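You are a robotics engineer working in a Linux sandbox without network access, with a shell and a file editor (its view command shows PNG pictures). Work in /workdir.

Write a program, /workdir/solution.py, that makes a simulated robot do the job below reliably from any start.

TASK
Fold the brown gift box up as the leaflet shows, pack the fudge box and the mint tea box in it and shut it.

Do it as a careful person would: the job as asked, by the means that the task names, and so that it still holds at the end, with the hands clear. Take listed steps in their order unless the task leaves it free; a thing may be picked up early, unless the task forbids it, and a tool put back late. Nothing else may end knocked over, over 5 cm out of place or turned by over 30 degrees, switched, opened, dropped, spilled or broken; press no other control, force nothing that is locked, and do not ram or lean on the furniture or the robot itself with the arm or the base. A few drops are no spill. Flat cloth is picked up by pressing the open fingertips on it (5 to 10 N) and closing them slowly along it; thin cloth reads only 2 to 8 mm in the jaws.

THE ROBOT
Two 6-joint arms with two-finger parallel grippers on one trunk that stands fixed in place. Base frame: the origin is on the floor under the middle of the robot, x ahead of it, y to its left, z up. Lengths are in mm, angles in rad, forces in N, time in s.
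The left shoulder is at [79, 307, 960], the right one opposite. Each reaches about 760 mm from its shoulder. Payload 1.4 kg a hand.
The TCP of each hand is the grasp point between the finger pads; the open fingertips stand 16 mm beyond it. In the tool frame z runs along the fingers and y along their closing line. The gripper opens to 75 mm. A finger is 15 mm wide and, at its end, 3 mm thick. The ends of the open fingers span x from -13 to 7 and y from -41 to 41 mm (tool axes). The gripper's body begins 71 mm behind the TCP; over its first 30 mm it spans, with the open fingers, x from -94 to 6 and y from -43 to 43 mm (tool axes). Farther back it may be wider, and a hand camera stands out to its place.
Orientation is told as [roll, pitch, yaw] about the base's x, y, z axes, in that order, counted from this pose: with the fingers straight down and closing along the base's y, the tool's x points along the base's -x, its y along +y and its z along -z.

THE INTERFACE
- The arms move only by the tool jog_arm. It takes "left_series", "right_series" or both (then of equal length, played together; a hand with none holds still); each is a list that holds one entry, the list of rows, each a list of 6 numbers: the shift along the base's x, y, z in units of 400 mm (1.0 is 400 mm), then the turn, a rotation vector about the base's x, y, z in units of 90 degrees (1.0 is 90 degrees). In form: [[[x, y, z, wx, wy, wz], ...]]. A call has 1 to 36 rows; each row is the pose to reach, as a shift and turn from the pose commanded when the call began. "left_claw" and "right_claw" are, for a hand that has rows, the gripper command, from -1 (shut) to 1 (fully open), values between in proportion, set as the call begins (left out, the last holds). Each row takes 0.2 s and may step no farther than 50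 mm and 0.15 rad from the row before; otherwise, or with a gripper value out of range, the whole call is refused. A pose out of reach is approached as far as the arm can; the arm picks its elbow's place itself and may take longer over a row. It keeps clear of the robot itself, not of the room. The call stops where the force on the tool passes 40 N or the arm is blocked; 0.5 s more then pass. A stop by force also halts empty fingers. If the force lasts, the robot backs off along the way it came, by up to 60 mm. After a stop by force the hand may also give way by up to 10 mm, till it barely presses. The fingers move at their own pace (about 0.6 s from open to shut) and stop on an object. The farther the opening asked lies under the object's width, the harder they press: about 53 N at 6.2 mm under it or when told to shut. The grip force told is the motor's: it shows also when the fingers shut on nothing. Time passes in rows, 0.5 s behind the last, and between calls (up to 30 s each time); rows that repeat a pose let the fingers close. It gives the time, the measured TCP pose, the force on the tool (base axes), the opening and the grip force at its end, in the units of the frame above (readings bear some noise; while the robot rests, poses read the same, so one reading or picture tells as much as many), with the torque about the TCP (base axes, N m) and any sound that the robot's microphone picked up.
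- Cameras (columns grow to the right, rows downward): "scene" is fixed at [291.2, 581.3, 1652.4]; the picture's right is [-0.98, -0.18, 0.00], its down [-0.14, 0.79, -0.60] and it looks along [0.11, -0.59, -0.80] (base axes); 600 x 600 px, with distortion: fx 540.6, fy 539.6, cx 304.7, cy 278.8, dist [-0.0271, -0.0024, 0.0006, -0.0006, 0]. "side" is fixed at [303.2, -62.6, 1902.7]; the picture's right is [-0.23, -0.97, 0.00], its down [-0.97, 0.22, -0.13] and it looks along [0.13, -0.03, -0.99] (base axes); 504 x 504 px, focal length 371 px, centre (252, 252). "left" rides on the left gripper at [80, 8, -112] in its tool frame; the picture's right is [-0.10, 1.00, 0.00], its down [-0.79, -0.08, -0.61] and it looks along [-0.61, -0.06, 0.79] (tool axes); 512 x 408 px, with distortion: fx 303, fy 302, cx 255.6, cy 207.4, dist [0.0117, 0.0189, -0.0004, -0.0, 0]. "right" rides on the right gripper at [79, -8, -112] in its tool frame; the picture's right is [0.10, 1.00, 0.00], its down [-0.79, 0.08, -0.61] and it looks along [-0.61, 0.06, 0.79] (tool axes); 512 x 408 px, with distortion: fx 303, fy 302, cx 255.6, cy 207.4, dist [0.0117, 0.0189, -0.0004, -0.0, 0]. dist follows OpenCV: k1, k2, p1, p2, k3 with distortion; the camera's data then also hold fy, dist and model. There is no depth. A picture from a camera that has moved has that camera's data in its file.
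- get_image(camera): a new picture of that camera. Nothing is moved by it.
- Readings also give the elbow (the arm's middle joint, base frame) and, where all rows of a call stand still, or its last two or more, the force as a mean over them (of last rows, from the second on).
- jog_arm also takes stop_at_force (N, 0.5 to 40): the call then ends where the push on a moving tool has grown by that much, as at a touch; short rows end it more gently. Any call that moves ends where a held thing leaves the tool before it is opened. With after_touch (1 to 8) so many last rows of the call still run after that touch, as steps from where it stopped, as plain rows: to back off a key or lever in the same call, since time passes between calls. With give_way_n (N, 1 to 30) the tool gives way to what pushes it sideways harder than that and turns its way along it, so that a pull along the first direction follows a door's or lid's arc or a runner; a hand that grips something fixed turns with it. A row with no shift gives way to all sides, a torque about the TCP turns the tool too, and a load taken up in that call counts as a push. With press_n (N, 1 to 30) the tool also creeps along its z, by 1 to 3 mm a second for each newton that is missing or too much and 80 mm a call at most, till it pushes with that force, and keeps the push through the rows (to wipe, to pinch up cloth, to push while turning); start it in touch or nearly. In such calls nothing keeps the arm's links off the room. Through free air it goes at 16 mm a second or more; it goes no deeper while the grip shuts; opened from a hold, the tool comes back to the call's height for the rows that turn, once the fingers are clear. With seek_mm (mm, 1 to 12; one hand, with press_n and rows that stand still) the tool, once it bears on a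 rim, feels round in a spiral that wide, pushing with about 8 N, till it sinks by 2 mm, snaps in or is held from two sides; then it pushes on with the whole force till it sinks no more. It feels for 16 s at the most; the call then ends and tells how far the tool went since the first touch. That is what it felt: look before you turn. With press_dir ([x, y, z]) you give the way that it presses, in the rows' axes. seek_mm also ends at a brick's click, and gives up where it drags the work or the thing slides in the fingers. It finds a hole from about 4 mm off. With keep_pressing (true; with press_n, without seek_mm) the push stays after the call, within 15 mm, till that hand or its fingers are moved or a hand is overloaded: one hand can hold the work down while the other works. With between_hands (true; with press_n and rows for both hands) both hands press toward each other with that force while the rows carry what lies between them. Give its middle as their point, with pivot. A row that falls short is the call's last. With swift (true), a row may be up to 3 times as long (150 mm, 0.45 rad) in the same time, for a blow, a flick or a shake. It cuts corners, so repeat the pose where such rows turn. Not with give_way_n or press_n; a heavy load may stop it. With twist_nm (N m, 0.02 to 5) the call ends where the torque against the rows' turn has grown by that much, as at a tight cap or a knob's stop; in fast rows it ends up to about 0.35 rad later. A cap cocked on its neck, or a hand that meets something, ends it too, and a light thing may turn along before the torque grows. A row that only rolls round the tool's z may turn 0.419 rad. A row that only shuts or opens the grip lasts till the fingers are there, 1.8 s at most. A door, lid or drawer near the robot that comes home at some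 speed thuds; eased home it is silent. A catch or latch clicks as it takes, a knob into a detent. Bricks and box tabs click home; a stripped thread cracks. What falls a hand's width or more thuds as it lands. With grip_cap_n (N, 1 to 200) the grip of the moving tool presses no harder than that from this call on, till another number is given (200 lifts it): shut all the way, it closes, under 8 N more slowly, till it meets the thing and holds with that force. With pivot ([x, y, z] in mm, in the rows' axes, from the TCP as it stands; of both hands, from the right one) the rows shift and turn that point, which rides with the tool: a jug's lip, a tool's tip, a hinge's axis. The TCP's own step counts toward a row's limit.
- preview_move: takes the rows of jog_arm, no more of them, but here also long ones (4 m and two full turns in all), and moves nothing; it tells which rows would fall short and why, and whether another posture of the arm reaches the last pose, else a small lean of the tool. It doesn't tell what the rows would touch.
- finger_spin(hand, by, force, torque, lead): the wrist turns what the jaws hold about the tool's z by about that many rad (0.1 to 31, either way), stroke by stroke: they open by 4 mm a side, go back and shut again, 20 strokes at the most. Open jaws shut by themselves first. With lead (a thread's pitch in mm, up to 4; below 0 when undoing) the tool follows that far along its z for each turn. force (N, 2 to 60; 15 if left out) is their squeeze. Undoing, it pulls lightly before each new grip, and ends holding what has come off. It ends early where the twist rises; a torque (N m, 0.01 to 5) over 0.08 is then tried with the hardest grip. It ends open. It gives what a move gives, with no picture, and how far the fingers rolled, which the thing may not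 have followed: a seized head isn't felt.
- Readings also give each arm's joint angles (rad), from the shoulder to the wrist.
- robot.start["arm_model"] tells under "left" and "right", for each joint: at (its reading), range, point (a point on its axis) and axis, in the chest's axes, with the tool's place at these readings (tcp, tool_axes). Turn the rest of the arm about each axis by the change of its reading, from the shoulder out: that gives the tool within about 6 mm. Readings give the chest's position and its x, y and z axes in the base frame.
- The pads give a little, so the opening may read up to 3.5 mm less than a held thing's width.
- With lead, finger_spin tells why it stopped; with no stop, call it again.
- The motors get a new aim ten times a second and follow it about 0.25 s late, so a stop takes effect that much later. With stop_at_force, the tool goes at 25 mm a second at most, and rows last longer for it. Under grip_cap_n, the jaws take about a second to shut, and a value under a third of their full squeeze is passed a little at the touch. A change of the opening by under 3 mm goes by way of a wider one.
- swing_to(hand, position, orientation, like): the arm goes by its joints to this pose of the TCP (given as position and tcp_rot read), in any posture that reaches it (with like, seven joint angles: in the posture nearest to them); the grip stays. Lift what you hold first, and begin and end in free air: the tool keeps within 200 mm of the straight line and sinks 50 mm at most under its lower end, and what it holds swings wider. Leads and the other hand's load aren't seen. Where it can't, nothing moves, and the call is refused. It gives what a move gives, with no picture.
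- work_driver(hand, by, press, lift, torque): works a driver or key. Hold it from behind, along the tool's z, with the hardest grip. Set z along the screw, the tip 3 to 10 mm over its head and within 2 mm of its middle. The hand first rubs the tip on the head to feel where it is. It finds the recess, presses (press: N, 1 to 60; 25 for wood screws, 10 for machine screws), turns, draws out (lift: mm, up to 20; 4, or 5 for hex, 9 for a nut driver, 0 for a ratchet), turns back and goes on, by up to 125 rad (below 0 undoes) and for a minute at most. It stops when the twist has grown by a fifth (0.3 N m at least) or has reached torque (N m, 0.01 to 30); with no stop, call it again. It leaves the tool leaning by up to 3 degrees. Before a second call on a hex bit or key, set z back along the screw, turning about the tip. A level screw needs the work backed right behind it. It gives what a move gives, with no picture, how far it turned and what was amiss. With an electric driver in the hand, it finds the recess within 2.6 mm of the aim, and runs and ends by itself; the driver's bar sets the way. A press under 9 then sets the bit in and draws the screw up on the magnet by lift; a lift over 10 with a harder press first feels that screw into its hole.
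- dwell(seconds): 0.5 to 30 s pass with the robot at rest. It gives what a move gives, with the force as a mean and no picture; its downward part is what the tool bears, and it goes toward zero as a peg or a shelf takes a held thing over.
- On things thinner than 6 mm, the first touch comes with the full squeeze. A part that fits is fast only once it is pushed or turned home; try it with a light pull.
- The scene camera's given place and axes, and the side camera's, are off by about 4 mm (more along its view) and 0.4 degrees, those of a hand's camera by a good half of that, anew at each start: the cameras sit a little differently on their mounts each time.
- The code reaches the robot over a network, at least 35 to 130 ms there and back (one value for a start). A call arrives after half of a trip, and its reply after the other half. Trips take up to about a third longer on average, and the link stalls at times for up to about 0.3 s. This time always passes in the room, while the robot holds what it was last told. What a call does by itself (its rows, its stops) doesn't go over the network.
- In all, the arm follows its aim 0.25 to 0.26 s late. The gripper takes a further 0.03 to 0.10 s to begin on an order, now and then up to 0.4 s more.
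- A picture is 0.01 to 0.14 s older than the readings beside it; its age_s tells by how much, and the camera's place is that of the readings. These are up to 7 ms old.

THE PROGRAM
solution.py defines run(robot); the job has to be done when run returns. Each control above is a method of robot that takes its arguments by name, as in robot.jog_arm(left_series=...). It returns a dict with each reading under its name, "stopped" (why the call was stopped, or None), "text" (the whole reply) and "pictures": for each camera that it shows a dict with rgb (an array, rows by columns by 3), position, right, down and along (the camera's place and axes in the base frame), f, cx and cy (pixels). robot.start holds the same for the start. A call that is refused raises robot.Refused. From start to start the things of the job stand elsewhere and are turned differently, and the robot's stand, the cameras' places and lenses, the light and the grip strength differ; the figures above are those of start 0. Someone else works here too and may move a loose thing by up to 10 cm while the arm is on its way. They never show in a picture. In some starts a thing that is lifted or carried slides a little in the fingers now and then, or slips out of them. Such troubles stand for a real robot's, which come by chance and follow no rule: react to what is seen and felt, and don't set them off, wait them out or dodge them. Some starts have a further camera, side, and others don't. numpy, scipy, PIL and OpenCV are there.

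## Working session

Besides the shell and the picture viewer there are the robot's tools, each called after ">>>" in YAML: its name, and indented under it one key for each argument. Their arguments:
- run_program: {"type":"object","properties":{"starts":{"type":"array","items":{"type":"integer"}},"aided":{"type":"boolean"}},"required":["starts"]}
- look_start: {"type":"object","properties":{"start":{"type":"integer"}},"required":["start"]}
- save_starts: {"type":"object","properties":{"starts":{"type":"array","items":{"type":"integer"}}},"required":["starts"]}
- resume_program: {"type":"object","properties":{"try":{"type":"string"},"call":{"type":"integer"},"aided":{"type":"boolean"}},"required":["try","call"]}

Start 0 reads:
time_s: 0.0
left_position: [375.3, 445.6, 951.6]
left_tcp_rot: [0.014, -0.012, 0.011]
left_ft_force: [0.4, 0.9, -0.2]
left_moment: [0.0, 0.0, 0.03]
left_finger_gap: 75.1
left_gripper_force: 0.1
left_joint angles: [-0.382, 0.436, 0.0, 1.401, 1.286, 1.58, -0.372]
left_elbow: [183.5, 350.2, 1199.7]
right_position: [260.1, -588.1, 953.1]
right_tcp_rot: [-0.012, -0.007, -0.008]
right_ft_force: [0.3, -0.1, -0.2]
right_moment: [-0.01, 0.06, 0.01]
right_finger_gap: 75.0
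right_gripper_force: 0.0
right_joint angles: [-0.867, 0.398, 0.0, 1.45, 1.279, 1.574, -0.859]
right_elbow: [140.8, -395.0, 1205.6]
chest position: [0.0, -0.0, 959.8]
chest axes: [[1.0, 0.0, 0.0], [0.0, 1.0, 0.0], [0.0, 0.0, 1.0]]
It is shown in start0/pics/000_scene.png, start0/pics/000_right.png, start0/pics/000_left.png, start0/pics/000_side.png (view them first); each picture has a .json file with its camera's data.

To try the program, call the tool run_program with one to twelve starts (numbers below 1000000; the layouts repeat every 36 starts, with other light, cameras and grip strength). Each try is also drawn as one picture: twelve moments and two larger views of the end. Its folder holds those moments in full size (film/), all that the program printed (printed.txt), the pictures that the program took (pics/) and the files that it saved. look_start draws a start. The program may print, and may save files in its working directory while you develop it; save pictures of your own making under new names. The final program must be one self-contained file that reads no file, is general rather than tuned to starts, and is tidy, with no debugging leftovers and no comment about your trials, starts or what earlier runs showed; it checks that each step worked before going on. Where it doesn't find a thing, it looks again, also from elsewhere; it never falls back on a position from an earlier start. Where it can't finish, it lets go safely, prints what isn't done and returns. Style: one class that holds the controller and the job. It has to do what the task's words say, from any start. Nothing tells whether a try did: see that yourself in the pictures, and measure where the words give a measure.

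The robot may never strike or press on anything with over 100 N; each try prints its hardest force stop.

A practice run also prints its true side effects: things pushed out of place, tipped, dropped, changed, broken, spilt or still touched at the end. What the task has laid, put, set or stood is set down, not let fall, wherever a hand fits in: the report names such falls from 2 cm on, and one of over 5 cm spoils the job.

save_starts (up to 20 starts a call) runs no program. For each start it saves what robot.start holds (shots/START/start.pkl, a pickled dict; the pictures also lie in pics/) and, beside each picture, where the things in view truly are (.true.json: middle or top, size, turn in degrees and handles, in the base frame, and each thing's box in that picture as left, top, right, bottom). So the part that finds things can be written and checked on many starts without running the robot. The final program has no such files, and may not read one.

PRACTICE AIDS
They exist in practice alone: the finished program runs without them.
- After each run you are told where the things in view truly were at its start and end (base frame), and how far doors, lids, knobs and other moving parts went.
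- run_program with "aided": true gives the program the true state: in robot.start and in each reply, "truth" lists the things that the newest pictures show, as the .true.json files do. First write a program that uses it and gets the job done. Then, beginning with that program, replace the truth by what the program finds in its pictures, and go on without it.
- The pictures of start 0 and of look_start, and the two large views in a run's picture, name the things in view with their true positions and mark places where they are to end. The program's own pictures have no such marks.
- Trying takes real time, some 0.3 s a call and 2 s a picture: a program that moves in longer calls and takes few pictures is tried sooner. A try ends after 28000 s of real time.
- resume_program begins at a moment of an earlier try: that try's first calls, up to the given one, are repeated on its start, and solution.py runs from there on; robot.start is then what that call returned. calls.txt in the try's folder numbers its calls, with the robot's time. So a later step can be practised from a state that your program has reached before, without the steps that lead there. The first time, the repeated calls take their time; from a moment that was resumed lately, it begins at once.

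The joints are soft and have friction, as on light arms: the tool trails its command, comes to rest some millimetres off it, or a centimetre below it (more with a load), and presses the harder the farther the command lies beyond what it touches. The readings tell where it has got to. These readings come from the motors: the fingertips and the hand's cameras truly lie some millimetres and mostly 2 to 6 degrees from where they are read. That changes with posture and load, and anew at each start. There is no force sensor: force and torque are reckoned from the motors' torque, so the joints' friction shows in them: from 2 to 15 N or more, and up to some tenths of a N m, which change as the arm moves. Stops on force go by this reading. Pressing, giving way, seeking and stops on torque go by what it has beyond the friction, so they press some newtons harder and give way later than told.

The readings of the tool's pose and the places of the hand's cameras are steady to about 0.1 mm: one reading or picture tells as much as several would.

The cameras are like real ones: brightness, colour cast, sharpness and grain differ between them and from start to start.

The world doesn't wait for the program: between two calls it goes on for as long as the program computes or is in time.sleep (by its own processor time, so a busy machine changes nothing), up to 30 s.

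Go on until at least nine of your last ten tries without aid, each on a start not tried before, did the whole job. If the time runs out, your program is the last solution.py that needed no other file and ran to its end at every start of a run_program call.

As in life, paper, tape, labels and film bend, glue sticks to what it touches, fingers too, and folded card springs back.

```bash
cd /workdir && ls -laR . | head -100
```

```text
.:
total 16
drwxr-xr-x  4 agent agent 4096 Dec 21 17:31 .
drwxr-xr-x 22 root  root  4096 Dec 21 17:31 ..
drwxr-xr-x  2 agent agent 4096 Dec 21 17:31 pics
drwxr-xr-x  3 agent agent 4096 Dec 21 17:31 start0

./pics:
total 8
drwxr-xr-x 2 agent agent 4096 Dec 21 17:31 .
drwxr-xr-x 4 agent agent 4096 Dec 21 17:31 ..

./start0:
total 12
drwxr-xr-x 3 agent agent 4096 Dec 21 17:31 .
drwxr-xr-x 4 agent agent 4096 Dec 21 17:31 ..
drwxr-xr-x 2 agent agent 4096 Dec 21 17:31 pics

./start0/pics:
total 1224
drwxr-xr-x 2 agent agent   4096 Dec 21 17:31 .
drwxr-xr-x 3 agent agent   4096 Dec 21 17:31 ..
-rw-r--r-- 1 agent agent    273 Jan  1  1970 000_left.json
-rw-r--r-- 1 agent agent 215632 Jan  1  1970 000_left.png
-rw-r--r-- 1 agent agent    271 Jan  1  1970 000_right.json
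-rw-r--r-- 1 agent agent 232338 Jan  1  1970 000_right.png
-rw-r--r-- 1 agent agent    275 Jan  1  1970 000_scene.json
-rw-r--r-- 1 agent agent 442677 Jan  1  1970 000_scene.png
-rw-r--r-- 1 agent agent    195 Jan  1  1970 000_side.json
-rw-r--r-- 1 agent agent 329389 Jan  1  1970 000_side.png
```

View /workdir/start0/pics/000_scene.png

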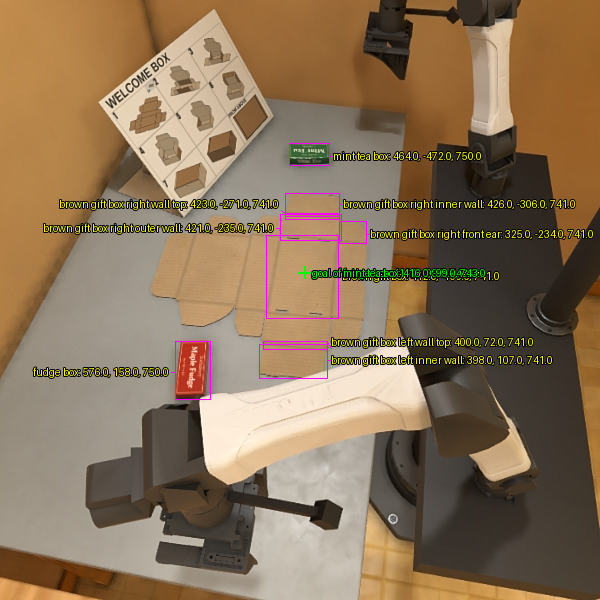

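View /workdir/start0/pics/000_side.png

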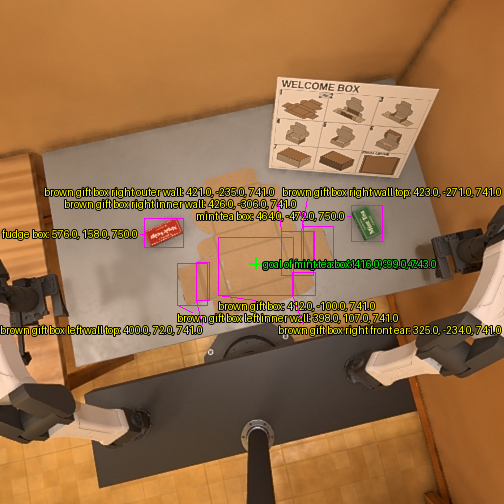

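View /workdir/start0/pics/000_left.png

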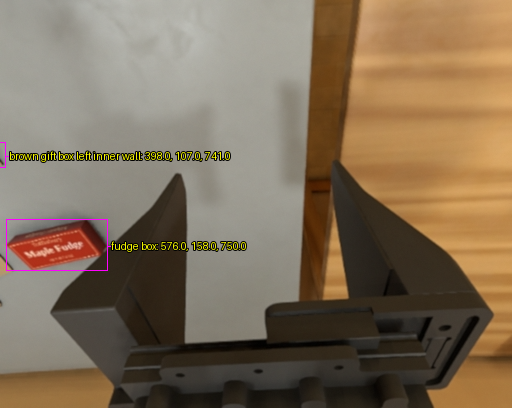

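View /workdir/start0/pics/000_right.png

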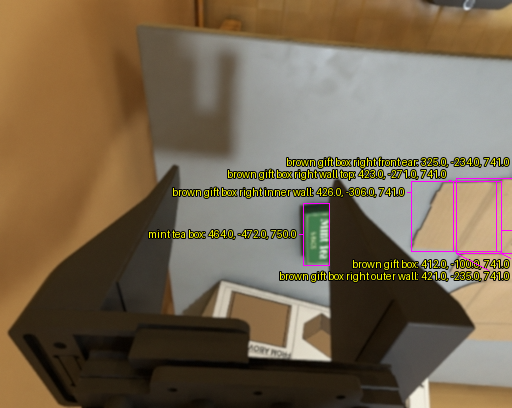

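>>> save_starts:
  starts: [0,1,2,3,4,5,6,7,8,9,10,11,12,13,14,15,16,17,18,19]

```text
shots/0: start.pkl, pics/000_scene.true.json, pics/000_right.true.json, pics/000_left.true.json, pics/000_side.true.json
shots/1: start.pkl, pics/000_scene.true.json, pics/000_right.true.json, pics/000_left.true.json, pics/000_side.true.json
shots/2: start.pkl, pics/000_scene.true.json, pics/000_right.true.json, pics/000_left.true.json, pics/000_side.true.json
shots/3: start.pkl, pics/000_scene.true.json, pics/000_right.true.json, pics/000_left.true.json, pics/000_side.true.json
shots/4: start.pkl, pics/000_scene.true.json, pics/000_right.true.json, pics/000_left.true.json, pics/000_side.true.json
shots/5: start.pkl, pics/000_scene.true.json, pics/000_right.true.json, pics/000_left.true.json, pics/000_side.true.json
shots/6: start.pkl, pics/000_scene.true.json, pics/000_right.true.json, pics/000_left.true.json, pics/000_side.true.json
shots/7: start.pkl, pics/000_scene.true.json, pics/000_right.true.json, pics/000_left.true.json, pics/000_side.true.json
shots/8: start.pkl, pics/000_scene.true.json, pics/000_right.true.json, pics/000_left.true.json, pics/000_side.true.json
shots/9: start.pkl, pics/000_scene.true.json, pics/000_right.true.json, pics/000_left.true.json, pics/000_side.true.json
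shots/10: start.pkl, pics/000_scene.true.json, pics/000_right.true.json, pics/000_left.true.json, pics/000_side.true.json
shots/11: start.pkl, pics/000_scene.true.json, pics/000_right.true.json, pics/000_left.true.json, pics/000_side.true.json
shots/12: start.pkl, pics/000_scene.true.json, pics/000_right.true.json, pics/000_left.true.json, pics/000_side.true.json
shots/13: start.pkl, pics/000_scene.true.json, pics/000_right.true.json, pics/000_left.true.json, pics/000_side.true.json
shots/14: start.pkl, pics/000_scene.true.json, pics/000_right.true.json, pics/000_left.true.json, pics/000_side.true.json
shots/15: start.pkl, pics/000_scene.true.json, pics/000_right.true.json, pics/000_left.true.json, pics/000_side.true.json
shots/16: start.pkl, pics/000_scene.true.json, pics/000_right.true.json, pics/000_left.true.json, pics/000_side.true.json
shots/17: start.pkl, pics/000_scene.true.json, pics/000_right.true.json, pics/000_left.true.json, pics/000_side.true.json
shots/18: start.pkl, pics/000_scene.true.json, pics/000_right.true.json, pics/000_left.true.json, pics/000_side.true.json
shots/19: start.pkl, pics/000_scene.true.json, pics/000_right.true.json, pics/000_left.true.json, pics/000_side.true.json
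```

```bash
cd /workdir && cat start0/pics/*.json; nproc; free -g; python3 -c "import cv2, scipy, numpy; print(cv2.__version__, scipy.__version__, numpy.__version__)"; pip list 2>/dev/null | head -50
```

```text
{"position": [293.9, 451.1, 1062.0], "right": [0.0861, 0.9961, 0.0148], "down": [0.7804, -0.0766, 0.6205], "along": [0.6193, -0.0418, -0.7841], "f": 303.0, "cx": 255.6, "cy": 207.4, "fy": 302.0, "dist": [0.0117, 0.0189, -0.0004, -0.0, 0], "model": "radial", "age_s": 0.073}{"position": [180.0, -592.9, 1064.4], "right": [-0.0903, 0.9958, -0.0127], "down": [0.7841, 0.079, 0.6155], "along": [0.614, 0.0456, -0.788], "f": 303.0, "cx": 255.6, "cy": 207.4, "fy": 302.0, "dist": [0.0117, 0.0189, -0.0004, -0.0, 0], "model": "radial", "age_s": 0.085}{"position": [291.2, 581.3, 1652.4], "right": [-0.9838, -0.1793, 0.0], "down": [-0.144, 0.7904, -0.5954], "along": [0.1067, -0.5858, -0.8034], "f": 540.6, "cx": 304.7, "cy": 278.8, "fy": 539.6, "dist": [-0.0271, -0.0024, 0.0006, -0.0006, 0], "model": "radial", "age_s": 0.09}{"position": [303.2, -62.6, 1902.7], "right": [-0.225, -0.9744, 0.0], "down": [-0.9658, 0.2231, -0.1321], "along": [0.1287, -0.0297, -0.9912], "f": 370.8, "cx": 252.0, "cy": 252.0, "age_s": 0.09}2
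               total        used        free      shared  buff/cache   available
Mem:               3           0           3           0           0           3
Swap:              0           0           0
4.12.0 1.16.1 2.3.5
```

```bash
cd /workdir && ls -R shots/0 shots/1; cat shots/0/pics/000_scene.true.json; echo; cat shots/0/pics/000_side.true.json; python3 -c "
import pickle
d=pickle.load(open('shots/0/start.pkl','rb'))
for k,v in d.items():
    if k=='pictures':
        for c,p in v.items(): print(c,{kk:(vv.shape if kk=='rgb' else vv) for kk,vv in p.items()})
    else: print(k, v)
"
```

```text
shots/0:
pics
start.pkl

shots/0/pics:
000_left.json
000_left.png
000_left.true.json
000_right.json
000_right.png
000_right.true.json
000_scene.json
000_scene.png
000_scene.true.json
000_side.json
000_side.png
000_side.true.json

shots/1:
pics
start.pkl

shots/1/pics:
000_left.json
000_left.png
000_left.true.json
000_right.json
000_right.png
000_right.true.json
000_scene.json
000_scene.png
000_scene.true.json
000_side.json
000_side.png
000_side.true.json
{"time_s": 0.0, "things": [{"name": "brown gift box", "centre": [412.0, -100.0, 741.0], "size": [206.0, 128.0, 3.0], "yaw": -86.0, "tilt": 0, "foot_top_z": [740.0, 743.0], "box": [266, 235, 338, 318]}, {"name": "fudge box", "centre": [576.0, 158.0, 750.0], "size": [110.0, 52.0, 20.0], "yaw": 102.0, "tilt": 0, "foot_top_z": [740.0, 760.0], "box": [175, 341, 210, 399]}, {"name": "brown gift box inside", "top": [416.0, -99.0, 743.0], "size": [162.0, 101.0], "yaw": -86.0}, {"name": "mint tea box", "centre": [464.0, -472.0, 750.0], "size": [100.0, 55.0, 20.0], "yaw": 11.0, "tilt": 0, "foot_top_z": [740.0, 760.0], "box": [289, 143, 329, 165]}, {"name": "brown gift box right inner wall", "centre": [426.0, -306.0, 741.0], "handles":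 [[427.0, -331.0, 741.0]], "moves": "turns", "axis": [-1.0, -0.07, 0.0], "pivot": [423.0, -274.0, 741.0], "now": 0.0, "shut_open": [90.0, 0.0], "box": [285, 193, 339, 216]}, {"name": "brown gift box left inner wall", "centre": [398.0, 107.0, 741.0], "handles": [[396.0, 131.0, 741.0]], "moves": "turns", "axis": [1.0, 0.07, 0.0], "pivot": [400.0, 75.0, 741.0], "now": 0.0, "shut_open": [90.0, 0.0], "box": [259, 344, 327, 378]}, {"name": "brown gift box right wall top", "centre": [423.0, -271.0, 741.0], "moves": "turns", "axis": [-1.0, -0.07, 0.0], "pivot": [423.0, -268.0, 741.0], "now": 0.0, "shut_open": [90.0, 0.0], "box": [285, 213, 339, 219]}, {"name": "brown gift box right front ear", "centre": [325.0, -234.0, 741.0], "handles": [[331.0, -257.0, 741.0]], "moves": "turns", "axis": [-1.0, -0.07, 0.0], "pivot": [321.0, -206.0, 741.0], "now": -0.0, "shut_open": [90.0, 0.0], "box": [339, 221, 366, 243]}, {"name": "brown gift box left wall top", "centre": [400.0, 72.0, 741.0], "moves": "turns", "axis": [1.0, 0.07, 0.0], "pivot": [401.0, 68.0, 741.0], "now": 0.0, "shut_open": [90.0, 0.0], "box": [263, 341, 327, 349]}, {"name": "brown gift box right outer wall", "centre": [421.0, -235.0, 741.0], "moves": "turns", "axis": [-1.0, -0.07, 0.0], "pivot": [419.0, -203.0, 741.0], "now": 0.0, "shut_open": [90.0, 0.0], "box": [280, 214, 341, 240]}]}
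{"time_s": 0.0, "things": [{"name": "brown gift box", "centre": [412.0, -100.0, 741.0], "size": [206.0, 128.0, 3.0], "yaw": -86.0, "tilt": 0, "foot_top_z": [740.0, 743.0], "box": [218, 237, 293, 295]}, {"name": "fudge box", "centre": [576.0, 158.0, 750.0], "size": [110.0, 52.0, 20.0], "yaw": 102.0, "tilt": 0, "foot_top_z": [740.0, 760.0], "box": [144, 218, 183, 247]}, {"name": "brown gift box inside", "top": [416.0, -99.0, 743.0], "size": [162.0, 101.0], "yaw": -86.0}, {"name": "mint tea box", "centre": [464.0, -472.0, 750.0], "size": [100.0, 55.0, 20.0], "yaw": 11.0, "tilt": 0, "foot_top_z": [740.0, 760.0], "box": [351, 205, 382, 241]}, {"name": "brown gift box right inner wall", "centre": [426.0, -306.0, 741.0], "handles": [[427.0, -331.0, 741.0]], "moves": "turns", "axis": [-1.0, -0.07, 0.0], "pivot": [423.0, -274.0, 741.0], "now": 0.0, "shut_open": [90.0, 0.0], "box": [303, 226, 333, 268]}, {"name": "brown gift box left inner wall", "centre": [398.0, 107.0, 741.0], "handles": [[396.0, 131.0, 741.0]], "moves": "turns", "axis": [1.0, 0.07, 0.0], "pivot": [400.0, 75.0, 741.0], "now": 0.0, "shut_open": [90.0, 0.0], "box": [177, 263, 207, 305]}, {"name": "brown gift box right wall top", "centre": [423.0, -271.0, 741.0], "moves": "turns", "axis": [-1.0, -0.07, 0.0], "pivot": [423.0, -268.0, 741.0], "now": 0.0, "shut_open": [90.0, 0.0], "box": [301, 231, 314, 269]}, {"name": "brown gift box right front ear", "centre": [325.0, -234.0, 741.0], "handles": [[331.0, -257.0, 741.0]], "moves": "turns", "axis": [-1.0, -0.07, 0.0], "pivot": [321.0, -206.0, 741.0], "now": -0.0, "shut_open": [90.0, 0.0], "box": [292, 272, 315, 295]}, {"name": "brown gift box left wall top", "centre": [400.0, 72.0, 741.0], "moves": "turns", "axis": [1.0, 0.07, 0.0], "pivot": [401.0, 68.0, 741.0], "now":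 0.0, "shut_open": [90.0, 0.0], "box": [196, 262, 209, 300]}, {"name": "brown gift box right outer wall", "centre": [421.0, -235.0, 741.0], "moves": "turns", "axis": [-1.0, -0.07, 0.0], "pivot": [419.0, -203.0, 741.0], "now": 0.0, "shut_open": [90.0, 0.0], "box": [281, 231, 313, 275]}]}stopped None
text time_s: 0.0
left_position: [375.3, 445.6, 951.6]
left_tcp_rot: [0.014, -0.012, 0.011]
left_ft_force: [0.4, 0.9, -0.2]
left_moment: [0.0, 0.0, 0.03]
left_finger_gap: 75.1
left_gripper_force: 0.1
left_joint angles: [-0.382, 0.436, 0.0, 1.401, 1.286, 1.58, -0.372]
left_elbow: [183.5, 350.2, 1199.7]
right_position: [260.1, -588.1, 953.1]
right_tcp_rot: [-0.012, -0.007, -0.008]
right_ft_force: [0.3, -0.1, -0.2]
right_moment: [-0.01, 0.06, 0.01]
right_finger_gap: 75.0
right_gripper_force: 0.0
right_joint angles: [-0.867, 0.398, 0.0, 1.45, 1.279, 1.574, -0.859]
right_elbow: [140.8, -395.0, 1205.6]
chest position: [0.0, -0.0, 959.8]
chest axes: [[1.0, 0.0, 0.0], [0.0, 1.0, 0.0], [0.0, 0.0, 1.0]]
time_s 0.0
left_position [375.3, 445.6, 951.6]
left_tcp_rot [0.014, -0.012, 0.011]
left_ft_force [0.4, 0.9, -0.2]
left_moment [0.0, 0.0, 0.03]
left_finger_gap 75.1
left_gripper_force 0.1
left_joint angles [-0.382, 0.436, 0.0, 1.401, 1.286, 1.58, -0.372]
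left_elbow [183.5, 350.2, 1199.7]
right_position [260.1, -588.1, 953.1]
right_tcp_rot [-0.012, -0.007, -0.008]
right_ft_force [0.3, -0.1, -0.2]
right_moment [-0.01, 0.06, 0.01]
right_finger_gap 75.0
right_gripper_force 0.0
right_joint angles [-0.867, 0.398, 0.0, 1.45, 1.279, 1.574, -0.859]
right_elbow [140.8, -395.0, 1205.6]
chest position [0.0, -0.0, 959.8]
chest axes [[1.0, 0.0, 0.0], [0.0, 1.0, 0.0], [0.0, 0.0, 1.0]]
scene {'position': array([ 291.2,  581.3, 1652.4]), 'right': array([-0.9838, -0.1793,  0.    ]), 'down': array([-0.144 ,  0.7904, -0.5954]), 'along': array([ 0.1067, -0.5858, -0.8034]), 'f': 540.6, 'cx': 304.7, 'cy': 278.8, 'fy': 539.6, 'dist': array([-0.0271, -0.0024,  0.0006, -0.0006,  0.    ]), 'model': 'radial', 'age_s': 0.09, 'rgb': (600, 600, 3)}
right {'position': array([ 180. , -592.9, 1064.4]), 'right': array([-0.0903,  0.9958, -0.0127]), 'down': array([0.7841, 0.079 , 0.6155]), 'along': array([ 0.614 ,  0.0456, -0.788 ]), 'f': 303.0, 'cx': 255.6, 'cy': 207.4, 'fy': 302.0, 'dist': array([ 0.0117,  0.0189, -0.0004, -0.    ,  0.    ]), 'model': 'radial', 'age_s': 0.085, 'rgb': (408, 512, 3)}
left {'position': array([ 293.9,  451.1, 1062. ]), 'right': array([0.0861, 0.9961, 0.0148]), 'down': array([ 0.7804, -0.0766,  0.6205]), 'along': array([ 0.6193, -0.0418, -0.7841]), 'f': 303.0, 'cx': 255.6, 'cy': 207.4, 'fy': 302.0, 'dist': array([ 0.0117,  0.0189, -0.0004, -0.    ,  0.    ]), 'model': 'radial', 'age_s': 0.073, 'rgb': (408, 512, 3)}
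side {'position': array([ 303.2,  -62.6, 1902.7]), 'right': array([-0.225 , -0.9744,  0.    ]), 'down': array([-0.9658,  0.2231, -0.1321]), 'along': array([ 0.1287, -0.0297, -0.9912]), 'f': 370.8, 'cx': 252.0, 'cy': 252.0, 'age_s': 0.09, 'rgb': (504, 504, 3)}
arm_model {'left': {'at': [-0.38275, 0.43703, 0.0, 1.40098, 1.28683, 1.57865, -0.37193], 'range': [[-2.58309, 3.01942], [-1.53589, 2.05949], [0.0, 0.0], [0.03491, 3.05433], [-1.53589, 1.53589], [0.03491, 3.10669], [-2.05949, 2.05949]], 'point': [[60.0, 300.0, -40.9], [78.6, 307.4, 0.0], [78.6, 307.4, 0.0], [182.2, 349.2, 239.2], [416.1, 443.4, 232.4], [453.9, 458.6, 159.0], [417.7, 444.3, 123.1]], 'axis': [[0.0, 0.0, -1.0], [-0.3735, 0.9276, 0.0], [0.0, 0.0, 0.0], [-0.3735, 0.9276, 0.0], [-0.3735, 0.9276, 0.0], [0.9275, 0.3735, 0.0166], [-0.0125, -0.0136, 0.9998]], 'slides': [False, False, False, False, False, False, False], 'tcp': [375.3, 445.6, -8.5], 'tool_axes': [[-0.9999, -0.0109, -0.0126], [-0.011, 0.9999, 0.0134], [0.0125, 0.0136, -0.9998]]}, 'right': {'at': [-0.86691, 0.39846, 0.0, 1.45054, 1.2788, 1.57394, -0.8587], 'range': [[-2.58309, 3.01942], [-1.53589, 2.05949], [0.0, 0.0], [0.03491, 3.05433], [-1.53589, 1.53589], [0.03491, 3.10669], [-2.05949, 2.05949]], 'point': [[60.0, -300.0, -40.9], [73.0, -315.2, 0.0], [73.0, -315.2, 0.0], [139.3, -393.3, 243.3], [302.4, -585.4, 233.7], [328.6, -616.3, 160.3], [303.3, -586.7, 124.4]], 'axis': [[0.0, 0.0, 1.0], [0.7623, 0.6472, 0.0], [0.0, 0.0, 0.0], [0.7623, 0.6472, 0.0], [0.7623, 0.6472, 0.0], [-0.6472, 0.7622, -0.0138], [0.0066, -0.0125, -0.9999]], 'slides': [False, False, False, False, False, False, False], 'tcp': [260.1, -588.0, -6.8], 'tool_axes': [[-0.9999, 0.008, -0.0067], [0.0081, 0.9999, -0.0124], [0.0066, -0.0125, -0.9999]]}}
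```

>>> save_starts:
  starts: [20,21,22,23,24,25,26,27,28,29,30,31,32,33,34,35]

```text
shots/20: start.pkl, pics/000_scene.true.json, pics/000_right.true.json, pics/000_left.true.json, pics/000_side.true.json
shots/21: start.pkl, pics/000_scene.true.json, pics/000_right.true.json, pics/000_left.true.json, pics/000_side.true.json
shots/22: start.pkl, pics/000_scene.true.json, pics/000_right.true.json, pics/000_left.true.json, pics/000_side.true.json
shots/23: start.pkl, pics/000_scene.true.json, pics/000_right.true.json, pics/000_left.true.json, pics/000_side.true.json
shots/24: start.pkl, pics/000_scene.true.json, pics/000_right.true.json, pics/000_left.true.json, pics/000_side.true.json
shots/25: start.pkl, pics/000_scene.true.json, pics/000_right.true.json, pics/000_left.true.json, pics/000_side.true.json
shots/26: start.pkl, pics/000_scene.true.json, pics/000_right.true.json, pics/000_left.true.json, pics/000_side.true.json
shots/27: start.pkl, pics/000_scene.true.json, pics/000_right.true.json, pics/000_left.true.json, pics/000_side.true.json
shots/28: start.pkl, pics/000_scene.true.json, pics/000_right.true.json, pics/000_left.true.json, pics/000_side.true.json
shots/29: start.pkl, pics/000_scene.true.json, pics/000_right.true.json, pics/000_left.true.json, pics/000_side.true.json
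shots/30: start.pkl, pics/000_scene.true.json, pics/000_right.true.json, pics/000_left.true.json, pics/000_side.true.json
shots/31: start.pkl, pics/000_scene.true.json, pics/000_right.true.json, pics/000_left.true.json, pics/000_side.true.json
shots/32: start.pkl, pics/000_scene.true.json, pics/000_right.true.json, pics/000_left.true.json, pics/000_side.true.json
shots/33: start.pkl, pics/000_scene.true.json, pics/000_right.true.json, pics/000_left.true.json, pics/000_side.true.json
shots/34: start.pkl, pics/000_scene.true.json, pics/000_right.true.json, pics/000_left.true.json, pics/000_side.true.json
shots/35: start.pkl, pics/000_scene.true.json, pics/000_right.true.json, pics/000_left.true.json, pics/000_side.true.json
```

```bash
cd /workdir && mkdir -p tools v && cat > tools/summ.py <<'E'
import json,pickle,glob
for s in range(36):
    d=pickle.load(open(f'shots/{s}/start.pkl','rb'))
    th={}
    for f in glob.glob(f'shots/{s}/pics/*.true.json'):
        for t in json.load(open(f))['things']: th[t['name']]=t
    o=f"{s} cams={[k for k in d if k in('scene','side')]} L{d['left_position']} R{d['right_position']} chest {d['chest position']}\n"
    for n in ['brown gift box','fudge box','mint tea box']:
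        if n in th:
            t=th[n]; o+=f"    {n}: {t['centre']} {t['size']} yaw {t['yaw']}\n"
    o+='    '+str([n.replace('brown gift box ','') for n in th if n not in ['brown gift box','fudge box','mint tea box']])
    print(o)
E
python3 tools/summ.py
python3 -c "
import cv2
im=cv2.imread('shots/0/pics/000_scene.png')
cv2.imwrite('v/a.png',cv2.resize(im[0:230,80:290],None,fx=5,fy=5,interpolation=cv2.INTER_CUBIC))
cv2.imwrite('v/b.png',cv2.resize(im[170:400,130:390],None,fx=4,fy=4,interpolation=cv2.INTER_CUBIC))
"
```

```text
0 cams=[] L[375.3, 445.6, 951.6] R[260.1, -588.1, 953.1] chest [0.0, -0.0, 959.8]
    brown gift box: [412.0, -100.0, 741.0] [206.0, 128.0, 3.0] yaw -86.0
    fudge box: [576.0, 158.0, 750.0] [110.0, 52.0, 20.0] yaw 102.0
    mint tea box: [464.0, -472.0, 750.0] [100.0, 55.0, 20.0] yaw 11.0
    ['inside', 'right inner wall', 'left inner wall', 'right wall top', 'right front ear', 'left wall top', 'right outer wall']
1 cams=[] L[280.4, 429.6, 978.3] R[319.7, -231.3, 950.2] chest [-0.0, 0.1, 960.0]
    brown gift box: [330.0, -16.0, 741.0] [206.0, 128.0, 3.0] yaw -78.0
    fudge box: [536.0, 290.0, 750.0] [110.0, 52.0, 20.0] yaw -54.0
    mint tea box: [236.0, -504.0, 750.0] [100.0, 55.0, 20.0] yaw 99.0
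    ['inside', 'right inner wall', 'right wall top', 'right front ear', 'right outer wall', 'right back ear', 'front wall', 'back wall', 'right lid wing', 'left inner wall', 'left wall top', 'box leaflet', 'lid']
2 cams=[] L[311.8, 115.3, 982.6] R[315.4, -102.5, 951.3] chest [-0.1, -0.0, 960.0]
    brown gift box: [289.0, 25.0, 741.0] [206.0, 128.0, 3.0] yaw -86.0
    fudge box: [356.0, 313.0, 750.0] [110.0, 52.0, 20.0] yaw 157.0
    mint tea box: [397.0, -330.0, 750.0] [100.0, 55.0, 20.0] yaw -53.0
    ['inside', 'right outer wall', 'right wall top', 'right back ear', 'right inner wall', 'right front ear', 'left outer wall', 'left back ear', 'left wall top', 'back wall', 'left inner wall', 'front wall', 'right lid wing']
3 cams=[] L[249.1, 592.7, 952.0] R[299.0, -395.1, 949.0] chest [-0.1, 0.0, 960.1]
    brown gift box: [298.0, 146.0, 741.0] [206.0, 128.0, 3.0] yaw -105.0
    fudge box: [479.0, 410.0, 750.0] [110.0, 52.0, 20.0] yaw -79.0
    mint tea box: [450.0, -286.0, 750.0] [100.0, 55.0, 20.0] yaw 29.0
    ['inside', 'left inner wall', 'left wall top', 'left front ear', 'left outer wall', 'right inner wall', 'box leaflet', 'right wall top', 'left back ear', 'right back ear']
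4 cams=[] L[249.9, 480.2, 993.0] R[346.5, -501.4, 950.7] chest [-0.0, -0.1, 960.0]
    brown gift box: [419.0, 49.0, 741.0] [206.0, 128.0, 3.0] yaw -80.0
    fudge box: [559.0, 324.0, 750.0] [110.0, 52.0, 20.0] yaw 131.0
    mint tea box: [538.0, -272.0, 750.0] [100.0, 55.0, 20.0] yaw -41.0
    ['inside', 'left inner wall', 'left wall top', 'left front ear', 'right inner wall', 'left outer wall', 'right wall top']
5 cams=[] L[345.1, 496.7, 951.5] R[248.4, -482.9, 1010.3] chest [-0.0, -0.1, 960.1]
    brown gift box: [458.0, -34.0, 741.0] [206.0, 128.0, 3.0] yaw -117.0
    fudge box: [693.0, 220.0, 750.0] [110.0, 52.0, 20.0] yaw -70.0
    mint tea box: [481.0, -359.0, 750.0] [100.0, 55.0, 20.0] yaw -134.0
    ['inside', 'right inner wall', 'right wall top', 'left front ear', 'right outer wall']
6 cams=[] L[308.0, 123.4, 951.7] R[270.5, -453.0, 1006.5] chest [-0.2, -0.0, 960.2]
    brown gift box: [432.0, 9.0, 741.0] [206.0, 128.0, 3.0] yaw -91.0
    fudge box: [459.0, 365.0, 750.0] [110.0, 52.0, 20.0] yaw 72.0
    mint tea box: [497.0, -298.0, 750.0] [100.0, 55.0, 20.0] yaw 76.0
    ['inside', 'left front ear', 'front wall', 'left outer wall', 'left wall top', 'left inner wall', 'left back ear', 'right front ear', 'back wall', 'right outer wall', 'right wall top', 'left lid wing', 'right back ear']
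7 cams=[] L[340.1, 245.1, 949.6] R[315.8, -102.4, 951.4] chest [-0.2, -0.0, 959.8]
    brown gift box: [376.0, 72.0, 741.0] [206.0, 128.0, 3.0] yaw -70.0
    fudge box: [448.0, 362.0, 750.0] [110.0, 52.0, 20.0] yaw 154.0
    mint tea box: [463.0, -243.0, 750.0] [100.0, 55.0, 20.0] yaw 102.0
    ['inside', 'left wall top', 'right front ear', 'left inner wall', 'left outer wall', 'left back ear', 'right outer wall', 'right wall top', 'left front ear', 'right inner wall', 'front wall', 'left lid wing', 'back wall']
8 cams=[] L[303.5, 141.3, 978.8] R[303.3, -136.5, 971.4] chest [0.1, -0.0, 960.0]
    brown gift box: [397.0, 16.0, 741.0] [206.0, 128.0, 3.0] yaw -81.0
    fudge box: [410.0, 416.0, 750.0] [110.0, 52.0, 20.0] yaw 5.0
    mint tea box: [451.0, -321.0, 750.0] [100.0, 55.0, 20.0] yaw 7.0
    ['inside', 'right front ear', 'left front ear', 'left outer wall', 'left wall top', 'left inner wall', 'right outer wall', 'right wall top', 'right inner wall', 'front wall', 'left back ear', 'right back ear', 'back wall']
9 cams=[] L[323.6, 523.6, 950.8] R[314.1, -110.6, 950.9] chest [-0.0, -0.1, 959.9]
    brown gift box: [396.0, -5.0, 741.0] [206.0, 128.0, 3.0] yaw -76.0
    fudge box: [533.0, 368.0, 750.0] [110.0, 52.0, 20.0] yaw -9.0
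    mint tea box: [417.0, -338.0, 750.0] [100.0, 55.0, 20.0] yaw 159.0
    ['inside', 'right front ear', 'front wall', 'right outer wall', 'right wall top', 'right inner wall', 'left front ear', 'right back ear', 'back wall', 'left outer wall', 'left wall top', 'left back ear', 'left inner wall']
10 cams=[] L[300.7, 143.0, 1001.4] R[313.6, -108.6, 980.5] chest [0.0, -0.0, 960.0]
    brown gift box: [263.0, 18.0, 741.0] [206.0, 128.0, 3.0] yaw -106.0
    fudge box: [330.0, 394.0, 750.0] [110.0, 52.0, 20.0] yaw 41.0
    mint tea box: [400.0, -264.0, 750.0] [100.0, 55.0, 20.0] yaw -23.0
    ['inside', 'right back ear', 'right outer wall', 'left outer wall', 'right wall top', 'right lid wing', 'left wall top', 'back wall', 'right inner wall', 'left inner wall', 'left front ear', 'left back ear', 'lid']
11 cams=[] L[303.0, 140.6, 991.2] R[323.4, -80.7, 951.2] chest [0.1, 0.0, 960.0]
    brown gift box: [383.0, 59.0, 741.0] [206.0, 128.0, 3.0] yaw -99.0
    fudge box: [417.0, 340.0, 750.0] [110.0, 52.0, 20.0] yaw -6.0
    mint tea box: [465.0, -266.0, 750.0] [100.0, 55.0, 20.0] yaw -53.0
    ['inside', 'right outer wall', 'right wall top', 'right front ear', 'right inner wall', 'right back ear', 'left front ear', 'front wall', 'left outer wall', 'left wall top', 'back wall', 'left inner wall', 'right lid wing']
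12 cams=[] L[323.7, 73.9, 951.8] R[324.9, -221.4, 983.0] chest [0.2, 0.0, 960.1]
    brown gift box: [292.0, -34.0, 741.0] [206.0, 128.0, 3.0] yaw -85.0
    fudge box: [377.0, 242.0, 750.0] [110.0, 52.0, 20.0] yaw 133.0
    mint tea box: [356.0, -399.0, 750.0] [100.0, 55.0, 20.0] yaw -122.0
    ['inside', 'left outer wall', 'left back ear', 'left wall top', 'back wall', 'left inner wall', 'right inner wall', 'right wall top', 'right outer wall', 'left front ear', 'left lid wing', 'right back ear', 'front wall']
13 cams=[] L[265.3, 460.0, 1005.4] R[292.0, -159.0, 986.6] chest [0.1, -0.2, 960.1]
    brown gift box: [350.0, 22.0, 741.0] [206.0, 128.0, 3.0] yaw -85.0
    fudge box: [472.0, 282.0, 750.0] [110.0, 52.0, 20.0] yaw -110.0
    mint tea box: [417.0, -381.0, 750.0] [100.0, 55.0, 20.0] yaw 118.0
    ['inside', 'right front ear', 'right wall top', 'right inner wall', 'right outer wall', 'front wall', 'right back ear', 'back wall', 'left inner wall', 'right lid wing', 'left wall top', 'left front ear', 'lid']
14 cams=[] L[321.0, 83.4, 952.0] R[282.8, -176.5, 1005.3] chest [-0.1, 0.2, 960.0]
    brown gift box: [305.0, -44.0, 741.0] [206.0, 128.0, 3.0] yaw -75.0
    fudge box: [209.0, 333.0, 750.0] [110.0, 52.0, 20.0] yaw -4.0
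    mint tea box: [247.0, -374.0, 750.0] [100.0, 55.0, 20.0] yaw 145.0
    ['inside', 'left outer wall', 'left back ear', 'left wall top', 'left inner wall', 'back wall', 'left front ear', 'left lid wing', 'right front ear', 'right outer wall', 'right wall top', 'front wall', 'lid']
15 cams=[] L[294.9, 261.7, 949.9] R[308.5, -368.9, 945.5] chest [-0.1, -0.1, 959.9]
    brown gift box: [342.0, 152.0, 741.0] [206.0, 128.0, 3.0] yaw -98.0
    fudge box: [334.0, 500.0, 750.0] [110.0, 52.0, 20.0] yaw -122.0
    mint tea box: [452.0, -168.0, 750.0] [100.0, 55.0, 20.0] yaw 114.0
    ['inside', 'left front ear', 'left outer wall', 'left wall top', 'front wall', 'left inner wall', 'left back ear', 'back wall', 'right front ear', 'right outer wall', 'left lid wing', 'lid', 'right back ear']
16 cams=[] L[325.9, 224.0, 951.3] R[322.4, -74.7, 952.6] chest [-0.0, -0.1, 960.1]
    brown gift box: [409.0, 46.0, 741.0] [206.0, 128.0, 3.0] yaw -66.0
    fudge box: [410.0, 310.0, 750.0] [110.0, 52.0, 20.0] yaw 143.0
    mint tea box: [272.0, -233.0, 750.0] [100.0, 55.0, 20.0] yaw -98.0
    ['inside', 'left inner wall', 'left wall top', 'left outer wall', 'right front ear', 'front wall', 'left front ear', 'left back ear', 'right outer wall', 'right wall top', 'right inner wall', 'left lid wing', 'back wall']
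17 cams=[] L[272.7, 13.6, 952.4] R[317.6, -233.8, 989.7] chest [-0.0, -0.1, 960.1]
    brown gift box: [312.0, -80.0, 741.0] [206.0, 128.0, 3.0] yaw -92.0
    fudge box: [323.0, 254.0, 750.0] [110.0, 52.0, 20.0] yaw 126.0
    mint tea box: [261.0, -462.0, 750.0] [100.0, 55.0, 20.0] yaw -34.0
    ['inside', 'left outer wall', 'left front ear', 'left wall top', 'front wall', 'left inner wall', 'right wall top', 'right outer wall', 'left back ear', 'right inner wall', 'right back ear', 'back wall', 'right front ear']
18 cams=[] L[302.1, 390.6, 949.7] R[335.0, -259.3, 950.2] chest [-0.1, 0.1, 960.0]
    brown gift box: [426.0, -138.0, 741.0] [206.0, 128.0, 3.0] yaw -61.0
    fudge box: [584.0, 173.0, 750.0] [110.0, 52.0, 20.0] yaw -66.0
    mint tea box: [397.0, -504.0, 750.0] [100.0, 55.0, 20.0] yaw -136.0
    ['inside', 'front wall', 'right front ear', 'right outer wall', 'right wall top', 'left front ear', 'right inner wall', 'left outer wall', 'right back ear', 'back wall', 'left wall top', 'left back ear', 'left inner wall']
19 cams=[] L[366.5, 459.0, 950.9] R[323.5, -225.9, 950.9] chest [-0.0, 0.2, 960.1]
    brown gift box: [413.0, -69.0, 741.0] [206.0, 128.0, 3.0] yaw -86.0
    fudge box: [620.0, 135.0, 750.0] [110.0, 52.0, 20.0] yaw 171.0
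    mint tea box: [481.0, -456.0, 750.0] [100.0, 55.0, 20.0] yaw -113.0
    ['inside', 'right front ear', 'right wall top', 'right outer wall', 'right inner wall', 'front wall', 'right back ear', 'back wall', 'left front ear', 'right lid wing', 'left outer wall', 'left inner wall', 'lid']
20 cams=[] L[318.5, 91.8, 951.9] R[378.8, -256.6, 950.8] chest [0.2, 0.0, 960.0]
    brown gift box: [262.0, -31.0, 741.0] [206.0, 128.0, 3.0] yaw -73.0
    fudge box: [450.0, 238.0, 750.0] [110.0, 52.0, 20.0] yaw 145.0
    mint tea box: [267.0, -459.0, 750.0] [100.0, 55.0, 20.0] yaw 113.0
    ['inside', 'left back ear', 'right inner wall', 'right wall top', 'left outer wall', 'left lid wing', 'back wall', 'left wall top', 'right outer wall', 'right back ear', 'left inner wall', 'lid', 'right front ear']
21 cams=[] L[310.6, 121.7, 991.7] R[268.8, -459.6, 1009.2] chest [0.0, -0.1, 960.0]
    brown gift box: [328.0, 11.0, 741.0] [206.0, 128.0, 3.0] yaw -106.0
    fudge box: [410.0, 326.0, 750.0] [110.0, 52.0, 20.0] yaw 150.0
    mint tea box: [344.0, -316.0, 750.0] [100.0, 55.0, 20.0] yaw -92.0
    ['inside', 'left front ear', 'left outer wall', 'left wall top', 'front wall', 'left inner wall', 'left back ear', 'back wall', 'right front ear', 'left lid wing', 'right outer wall', 'lid', 'right back ear']
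22 cams=[] L[215.7, 503.5, 980.0] R[269.4, -23.9, 951.4] chest [0.0, -0.0, 960.1]
    brown gift box: [447.0, 117.0, 741.0] [206.0, 128.0, 3.0] yaw -78.0
    fudge box: [509.0, 391.0, 750.0] [110.0, 52.0, 20.0] yaw -144.0
    mint tea box: [273.0, -235.0, 750.0] [100.0, 55.0, 20.0] yaw 61.0
    ['inside', 'right front ear', 'front wall', 'right outer wall', 'right wall top', 'right inner wall', 'left front ear', 'left inner wall', 'right back ear', 'left wall top', 'left outer wall', 'back wall', 'left back ear']
23 cams=[] L[353.5, 178.6, 951.9] R[258.1, -472.0, 948.7] chest [0.0, 0.0, 959.8]
    brown gift box: [462.0, 1.0, 741.0] [206.0, 128.0, 3.0] yaw -90.0
    fudge box: [680.0, 230.0, 750.0] [110.0, 52.0, 20.0] yaw -62.0
    mint tea box: [552.0, -319.0, 750.0] [100.0, 55.0, 20.0] yaw 64.0
    ['inside', 'left front ear', 'left wall top', 'left inner wall', 'left outer wall', 'front wall', 'left back ear', 'back wall', 'right front ear', 'left lid wing', 'right inner wall', 'right outer wall', 'lid']
24 cams=[] L[197.9, 523.7, 1003.8] R[270.1, -2.7, 952.1] chest [-0.0, 0.0, 960.0]
    brown gift box: [344.0, 164.0, 741.0] [206.0, 128.0, 3.0] yaw -85.0
    fudge box: [515.0, 403.0, 750.0] [110.0, 52.0, 20.0] yaw -86.0
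    mint tea box: [340.0, -227.0, 750.0] [100.0, 55.0, 20.0] yaw 142.0
    ['inside', 'right front ear', 'right wall top', 'right outer wall', 'right inner wall', 'front wall', 'right back ear', 'back wall', 'left inner wall', 'left wall top', 'right lid wing', 'left front ear', 'left outer wall']
25 cams=[] L[314.5, 104.6, 952.4] R[288.5, -562.0, 952.5] chest [0.1, 0.1, 960.0]
    brown gift box: [457.0, -91.0, 741.0] [206.0, 128.0, 3.0] yaw -42.0
    fudge box: [382.0, 287.0, 750.0] [110.0, 52.0, 20.0] yaw 175.0
    mint tea box: [501.0, -371.0, 750.0] [100.0, 55.0, 20.0] yaw 71.0
    ['inside', 'left inner wall', 'left wall top', 'left back ear', 'left outer wall', 'left lid wing', 'left front ear', 'back wall', 'lid', 'front wall', 'tuck flap', 'right back ear', 'right front ear']
26 cams=[] L[333.1, 214.2, 950.3] R[314.3, -110.5, 992.1] chest [0.0, 0.2, 960.1]
    brown gift box: [439.0, 61.0, 741.0] [206.0, 128.0, 3.0] yaw -69.0
    fudge box: [523.0, 422.0, 750.0] [110.0, 52.0, 20.0] yaw 145.0
    mint tea box: [523.0, -371.0, 750.0] [100.0, 55.0, 20.0] yaw 75.0
    ['inside', 'left wall top', 'left inner wall', 'left outer wall', 'left front ear', 'left back ear', 'right front ear', 'front wall', 'right outer wall', 'back wall', 'right wall top', 'right inner wall', 'left lid wing']
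27 cams=[] L[270.1, 46.5, 993.1] R[325.9, -222.1, 985.5] chest [0.1, 0.0, 960.0]
    brown gift box: [375.0, -49.0, 741.0] [206.0, 128.0, 3.0] yaw -113.0
    fudge box: [286.0, 289.0, 750.0] [110.0, 52.0, 20.0] yaw -111.0
    mint tea box: [395.0, -459.0, 750.0] [100.0, 55.0, 20.0] yaw -77.0
    ['inside', 'right wall top', 'right inner wall', 'right outer wall', 'front wall', 'right back ear', 'left front ear', 'right front ear', 'left outer wall', 'right lid wing', 'left wall top', 'back wall', 'left inner wall']
28 cams=[] L[341.3, 200.7, 951.9] R[262.5, -69.1, 986.6] chest [0.0, -0.1, 960.0]
    brown gift box: [356.0, 68.0, 741.0] [206.0, 128.0, 3.0] yaw -175.0
    fudge box: [451.0, 451.0, 750.0] [110.0, 52.0, 20.0] yaw 36.0
    mint tea box: [250.0, -340.0, 750.0] [100.0, 55.0, 20.0] yaw -45.0
    ['inside', 'front wall', 'right front ear', 'right lid wing', 'left front ear', 'right back ear', 'lid', 'back wall', 'right outer wall', 'left outer wall', 'right wall top', 'tuck flap', 'left wall top']
29 cams=[] L[364.1, 464.3, 951.4] R[307.6, -248.4, 992.3] chest [0.1, -0.0, 960.0]
    brown gift box: [352.0, -81.0, 741.0] [206.0, 128.0, 3.0] yaw -57.0
    fudge box: [542.0, 251.0, 750.0] [110.0, 52.0, 20.0] yaw -148.0
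    mint tea box: [304.0, -405.0, 750.0] [100.0, 55.0, 20.0] yaw 85.0
    ['inside', 'right front ear', 'front wall', 'right outer wall', 'right wall top', 'right inner wall', 'right back ear', 'left front ear', 'back wall', 'left outer wall', 'left wall top', 'left lid wing', 'right lid wing']
30 cams=[] L[317.6, 104.3, 951.7] R[351.3, -175.5, 952.4] chest [-0.0, -0.1, 960.1]
    brown gift box: [356.0, -26.0, 741.0] [206.0, 128.0, 3.0] yaw -47.0
    fudge box: [542.0, 283.0, 750.0] [110.0, 52.0, 20.0] yaw -53.0
    mint tea box: [316.0, -291.0, 750.0] [100.0, 55.0, 20.0] yaw 172.0
    ['inside', 'right front ear', 'left back ear', 'left outer wall', 'left wall top', 'left inner wall', 'front wall', 'right outer wall', 'back wall', 'right wall top', 'left lid wing', 'right inner wall', 'left front ear']
31 cams=[] L[308.9, 130.9, 1000.1] R[351.8, -177.8, 952.2] chest [-0.1, -0.2, 960.2]
    brown gift box: [380.0, -23.0, 741.0] [206.0, 128.0, 3.0] yaw -36.0
    fudge box: [362.0, 352.0, 750.0] [110.0, 52.0, 20.0] yaw -160.0
    mint tea box: [338.0, -282.0, 750.0] [100.0, 55.0, 20.0] yaw -31.0
    ['inside', 'right front ear', 'front wall', 'left back ear', 'right outer wall', 'left outer wall', 'left wall top', 'right wall top', 'left lid wing', 'left inner wall', 'right inner wall', 'left front ear', 'back wall']
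32 cams=[] L[226.4, 505.1, 1010.3] R[266.5, -48.5, 951.5] chest [0.0, -0.0, 960.0]
    brown gift box: [387.0, 121.0, 741.0] [206.0, 128.0, 3.0] yaw -95.0
    fudge box: [636.0, 338.0, 750.0] [110.0, 52.0, 20.0] yaw -104.0
    mint tea box: [296.0, -254.0, 750.0] [100.0, 55.0, 20.0] yaw 6.0
    ['inside', 'right front ear', 'right wall top', 'right inner wall', 'right outer wall', 'front wall', 'right back ear', 'back wall', 'left inner wall', 'left front ear', 'right lid wing', 'left wall top', 'left outer wall']
33 cams=[] L[266.9, 578.4, 949.8] R[295.0, -412.0, 947.6] chest [-0.1, -0.0, 960.1]
    brown gift box: [278.0, 63.0, 741.0] [206.0, 128.0, 3.0] yaw -80.0
    fudge box: [557.0, 383.0, 750.0] [110.0, 52.0, 20.0] yaw -105.0
    mint tea box: [454.0, -134.0, 750.0] [100.0, 55.0, 20.0] yaw -167.0
    ['inside', 'right inner wall', 'right wall top', 'left inner wall', 'right outer wall', 'right front ear', 'left wall top', 'right back ear', 'left outer wall', 'left back ear', 'box leaflet']
34 cams=[] L[273.2, 10.8, 952.8] R[351.1, -371.4, 950.7] chest [0.1, -0.1, 960.2]
    brown gift box: [394.0, -129.0, 741.0] [206.0, 128.0, 3.0] yaw -58.0
    fudge box: [284.0, 217.0, 750.0] [110.0, 52.0, 20.0] yaw 22.0
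    mint tea box: [414.0, -465.0, 750.0] [100.0, 55.0, 20.0] yaw -43.0
    ['inside', 'left wall top', 'left inner wall', 'left outer wall', 'right front ear', 'left front ear', 'left back ear', 'right wall top', 'right inner wall', 'right outer wall', 'front wall', 'back wall', 'left lid wing']
35 cams=[] L[315.6, 536.6, 951.0] R[335.7, -510.7, 951.6] chest [-0.1, -0.0, 959.8]
    brown gift box: [441.0, 34.0, 741.0] [206.0, 128.0, 3.0] yaw -57.0
    fudge box: [534.0, 337.0, 750.0] [110.0, 52.0, 20.0] yaw -149.0
    mint tea box: [523.0, -332.0, 750.0] [100.0, 55.0, 20.0] yaw -122.0
    ['inside', 'left inner wall', 'left wall top', 'left back ear', 'left lid wing', 'right front ear']
```

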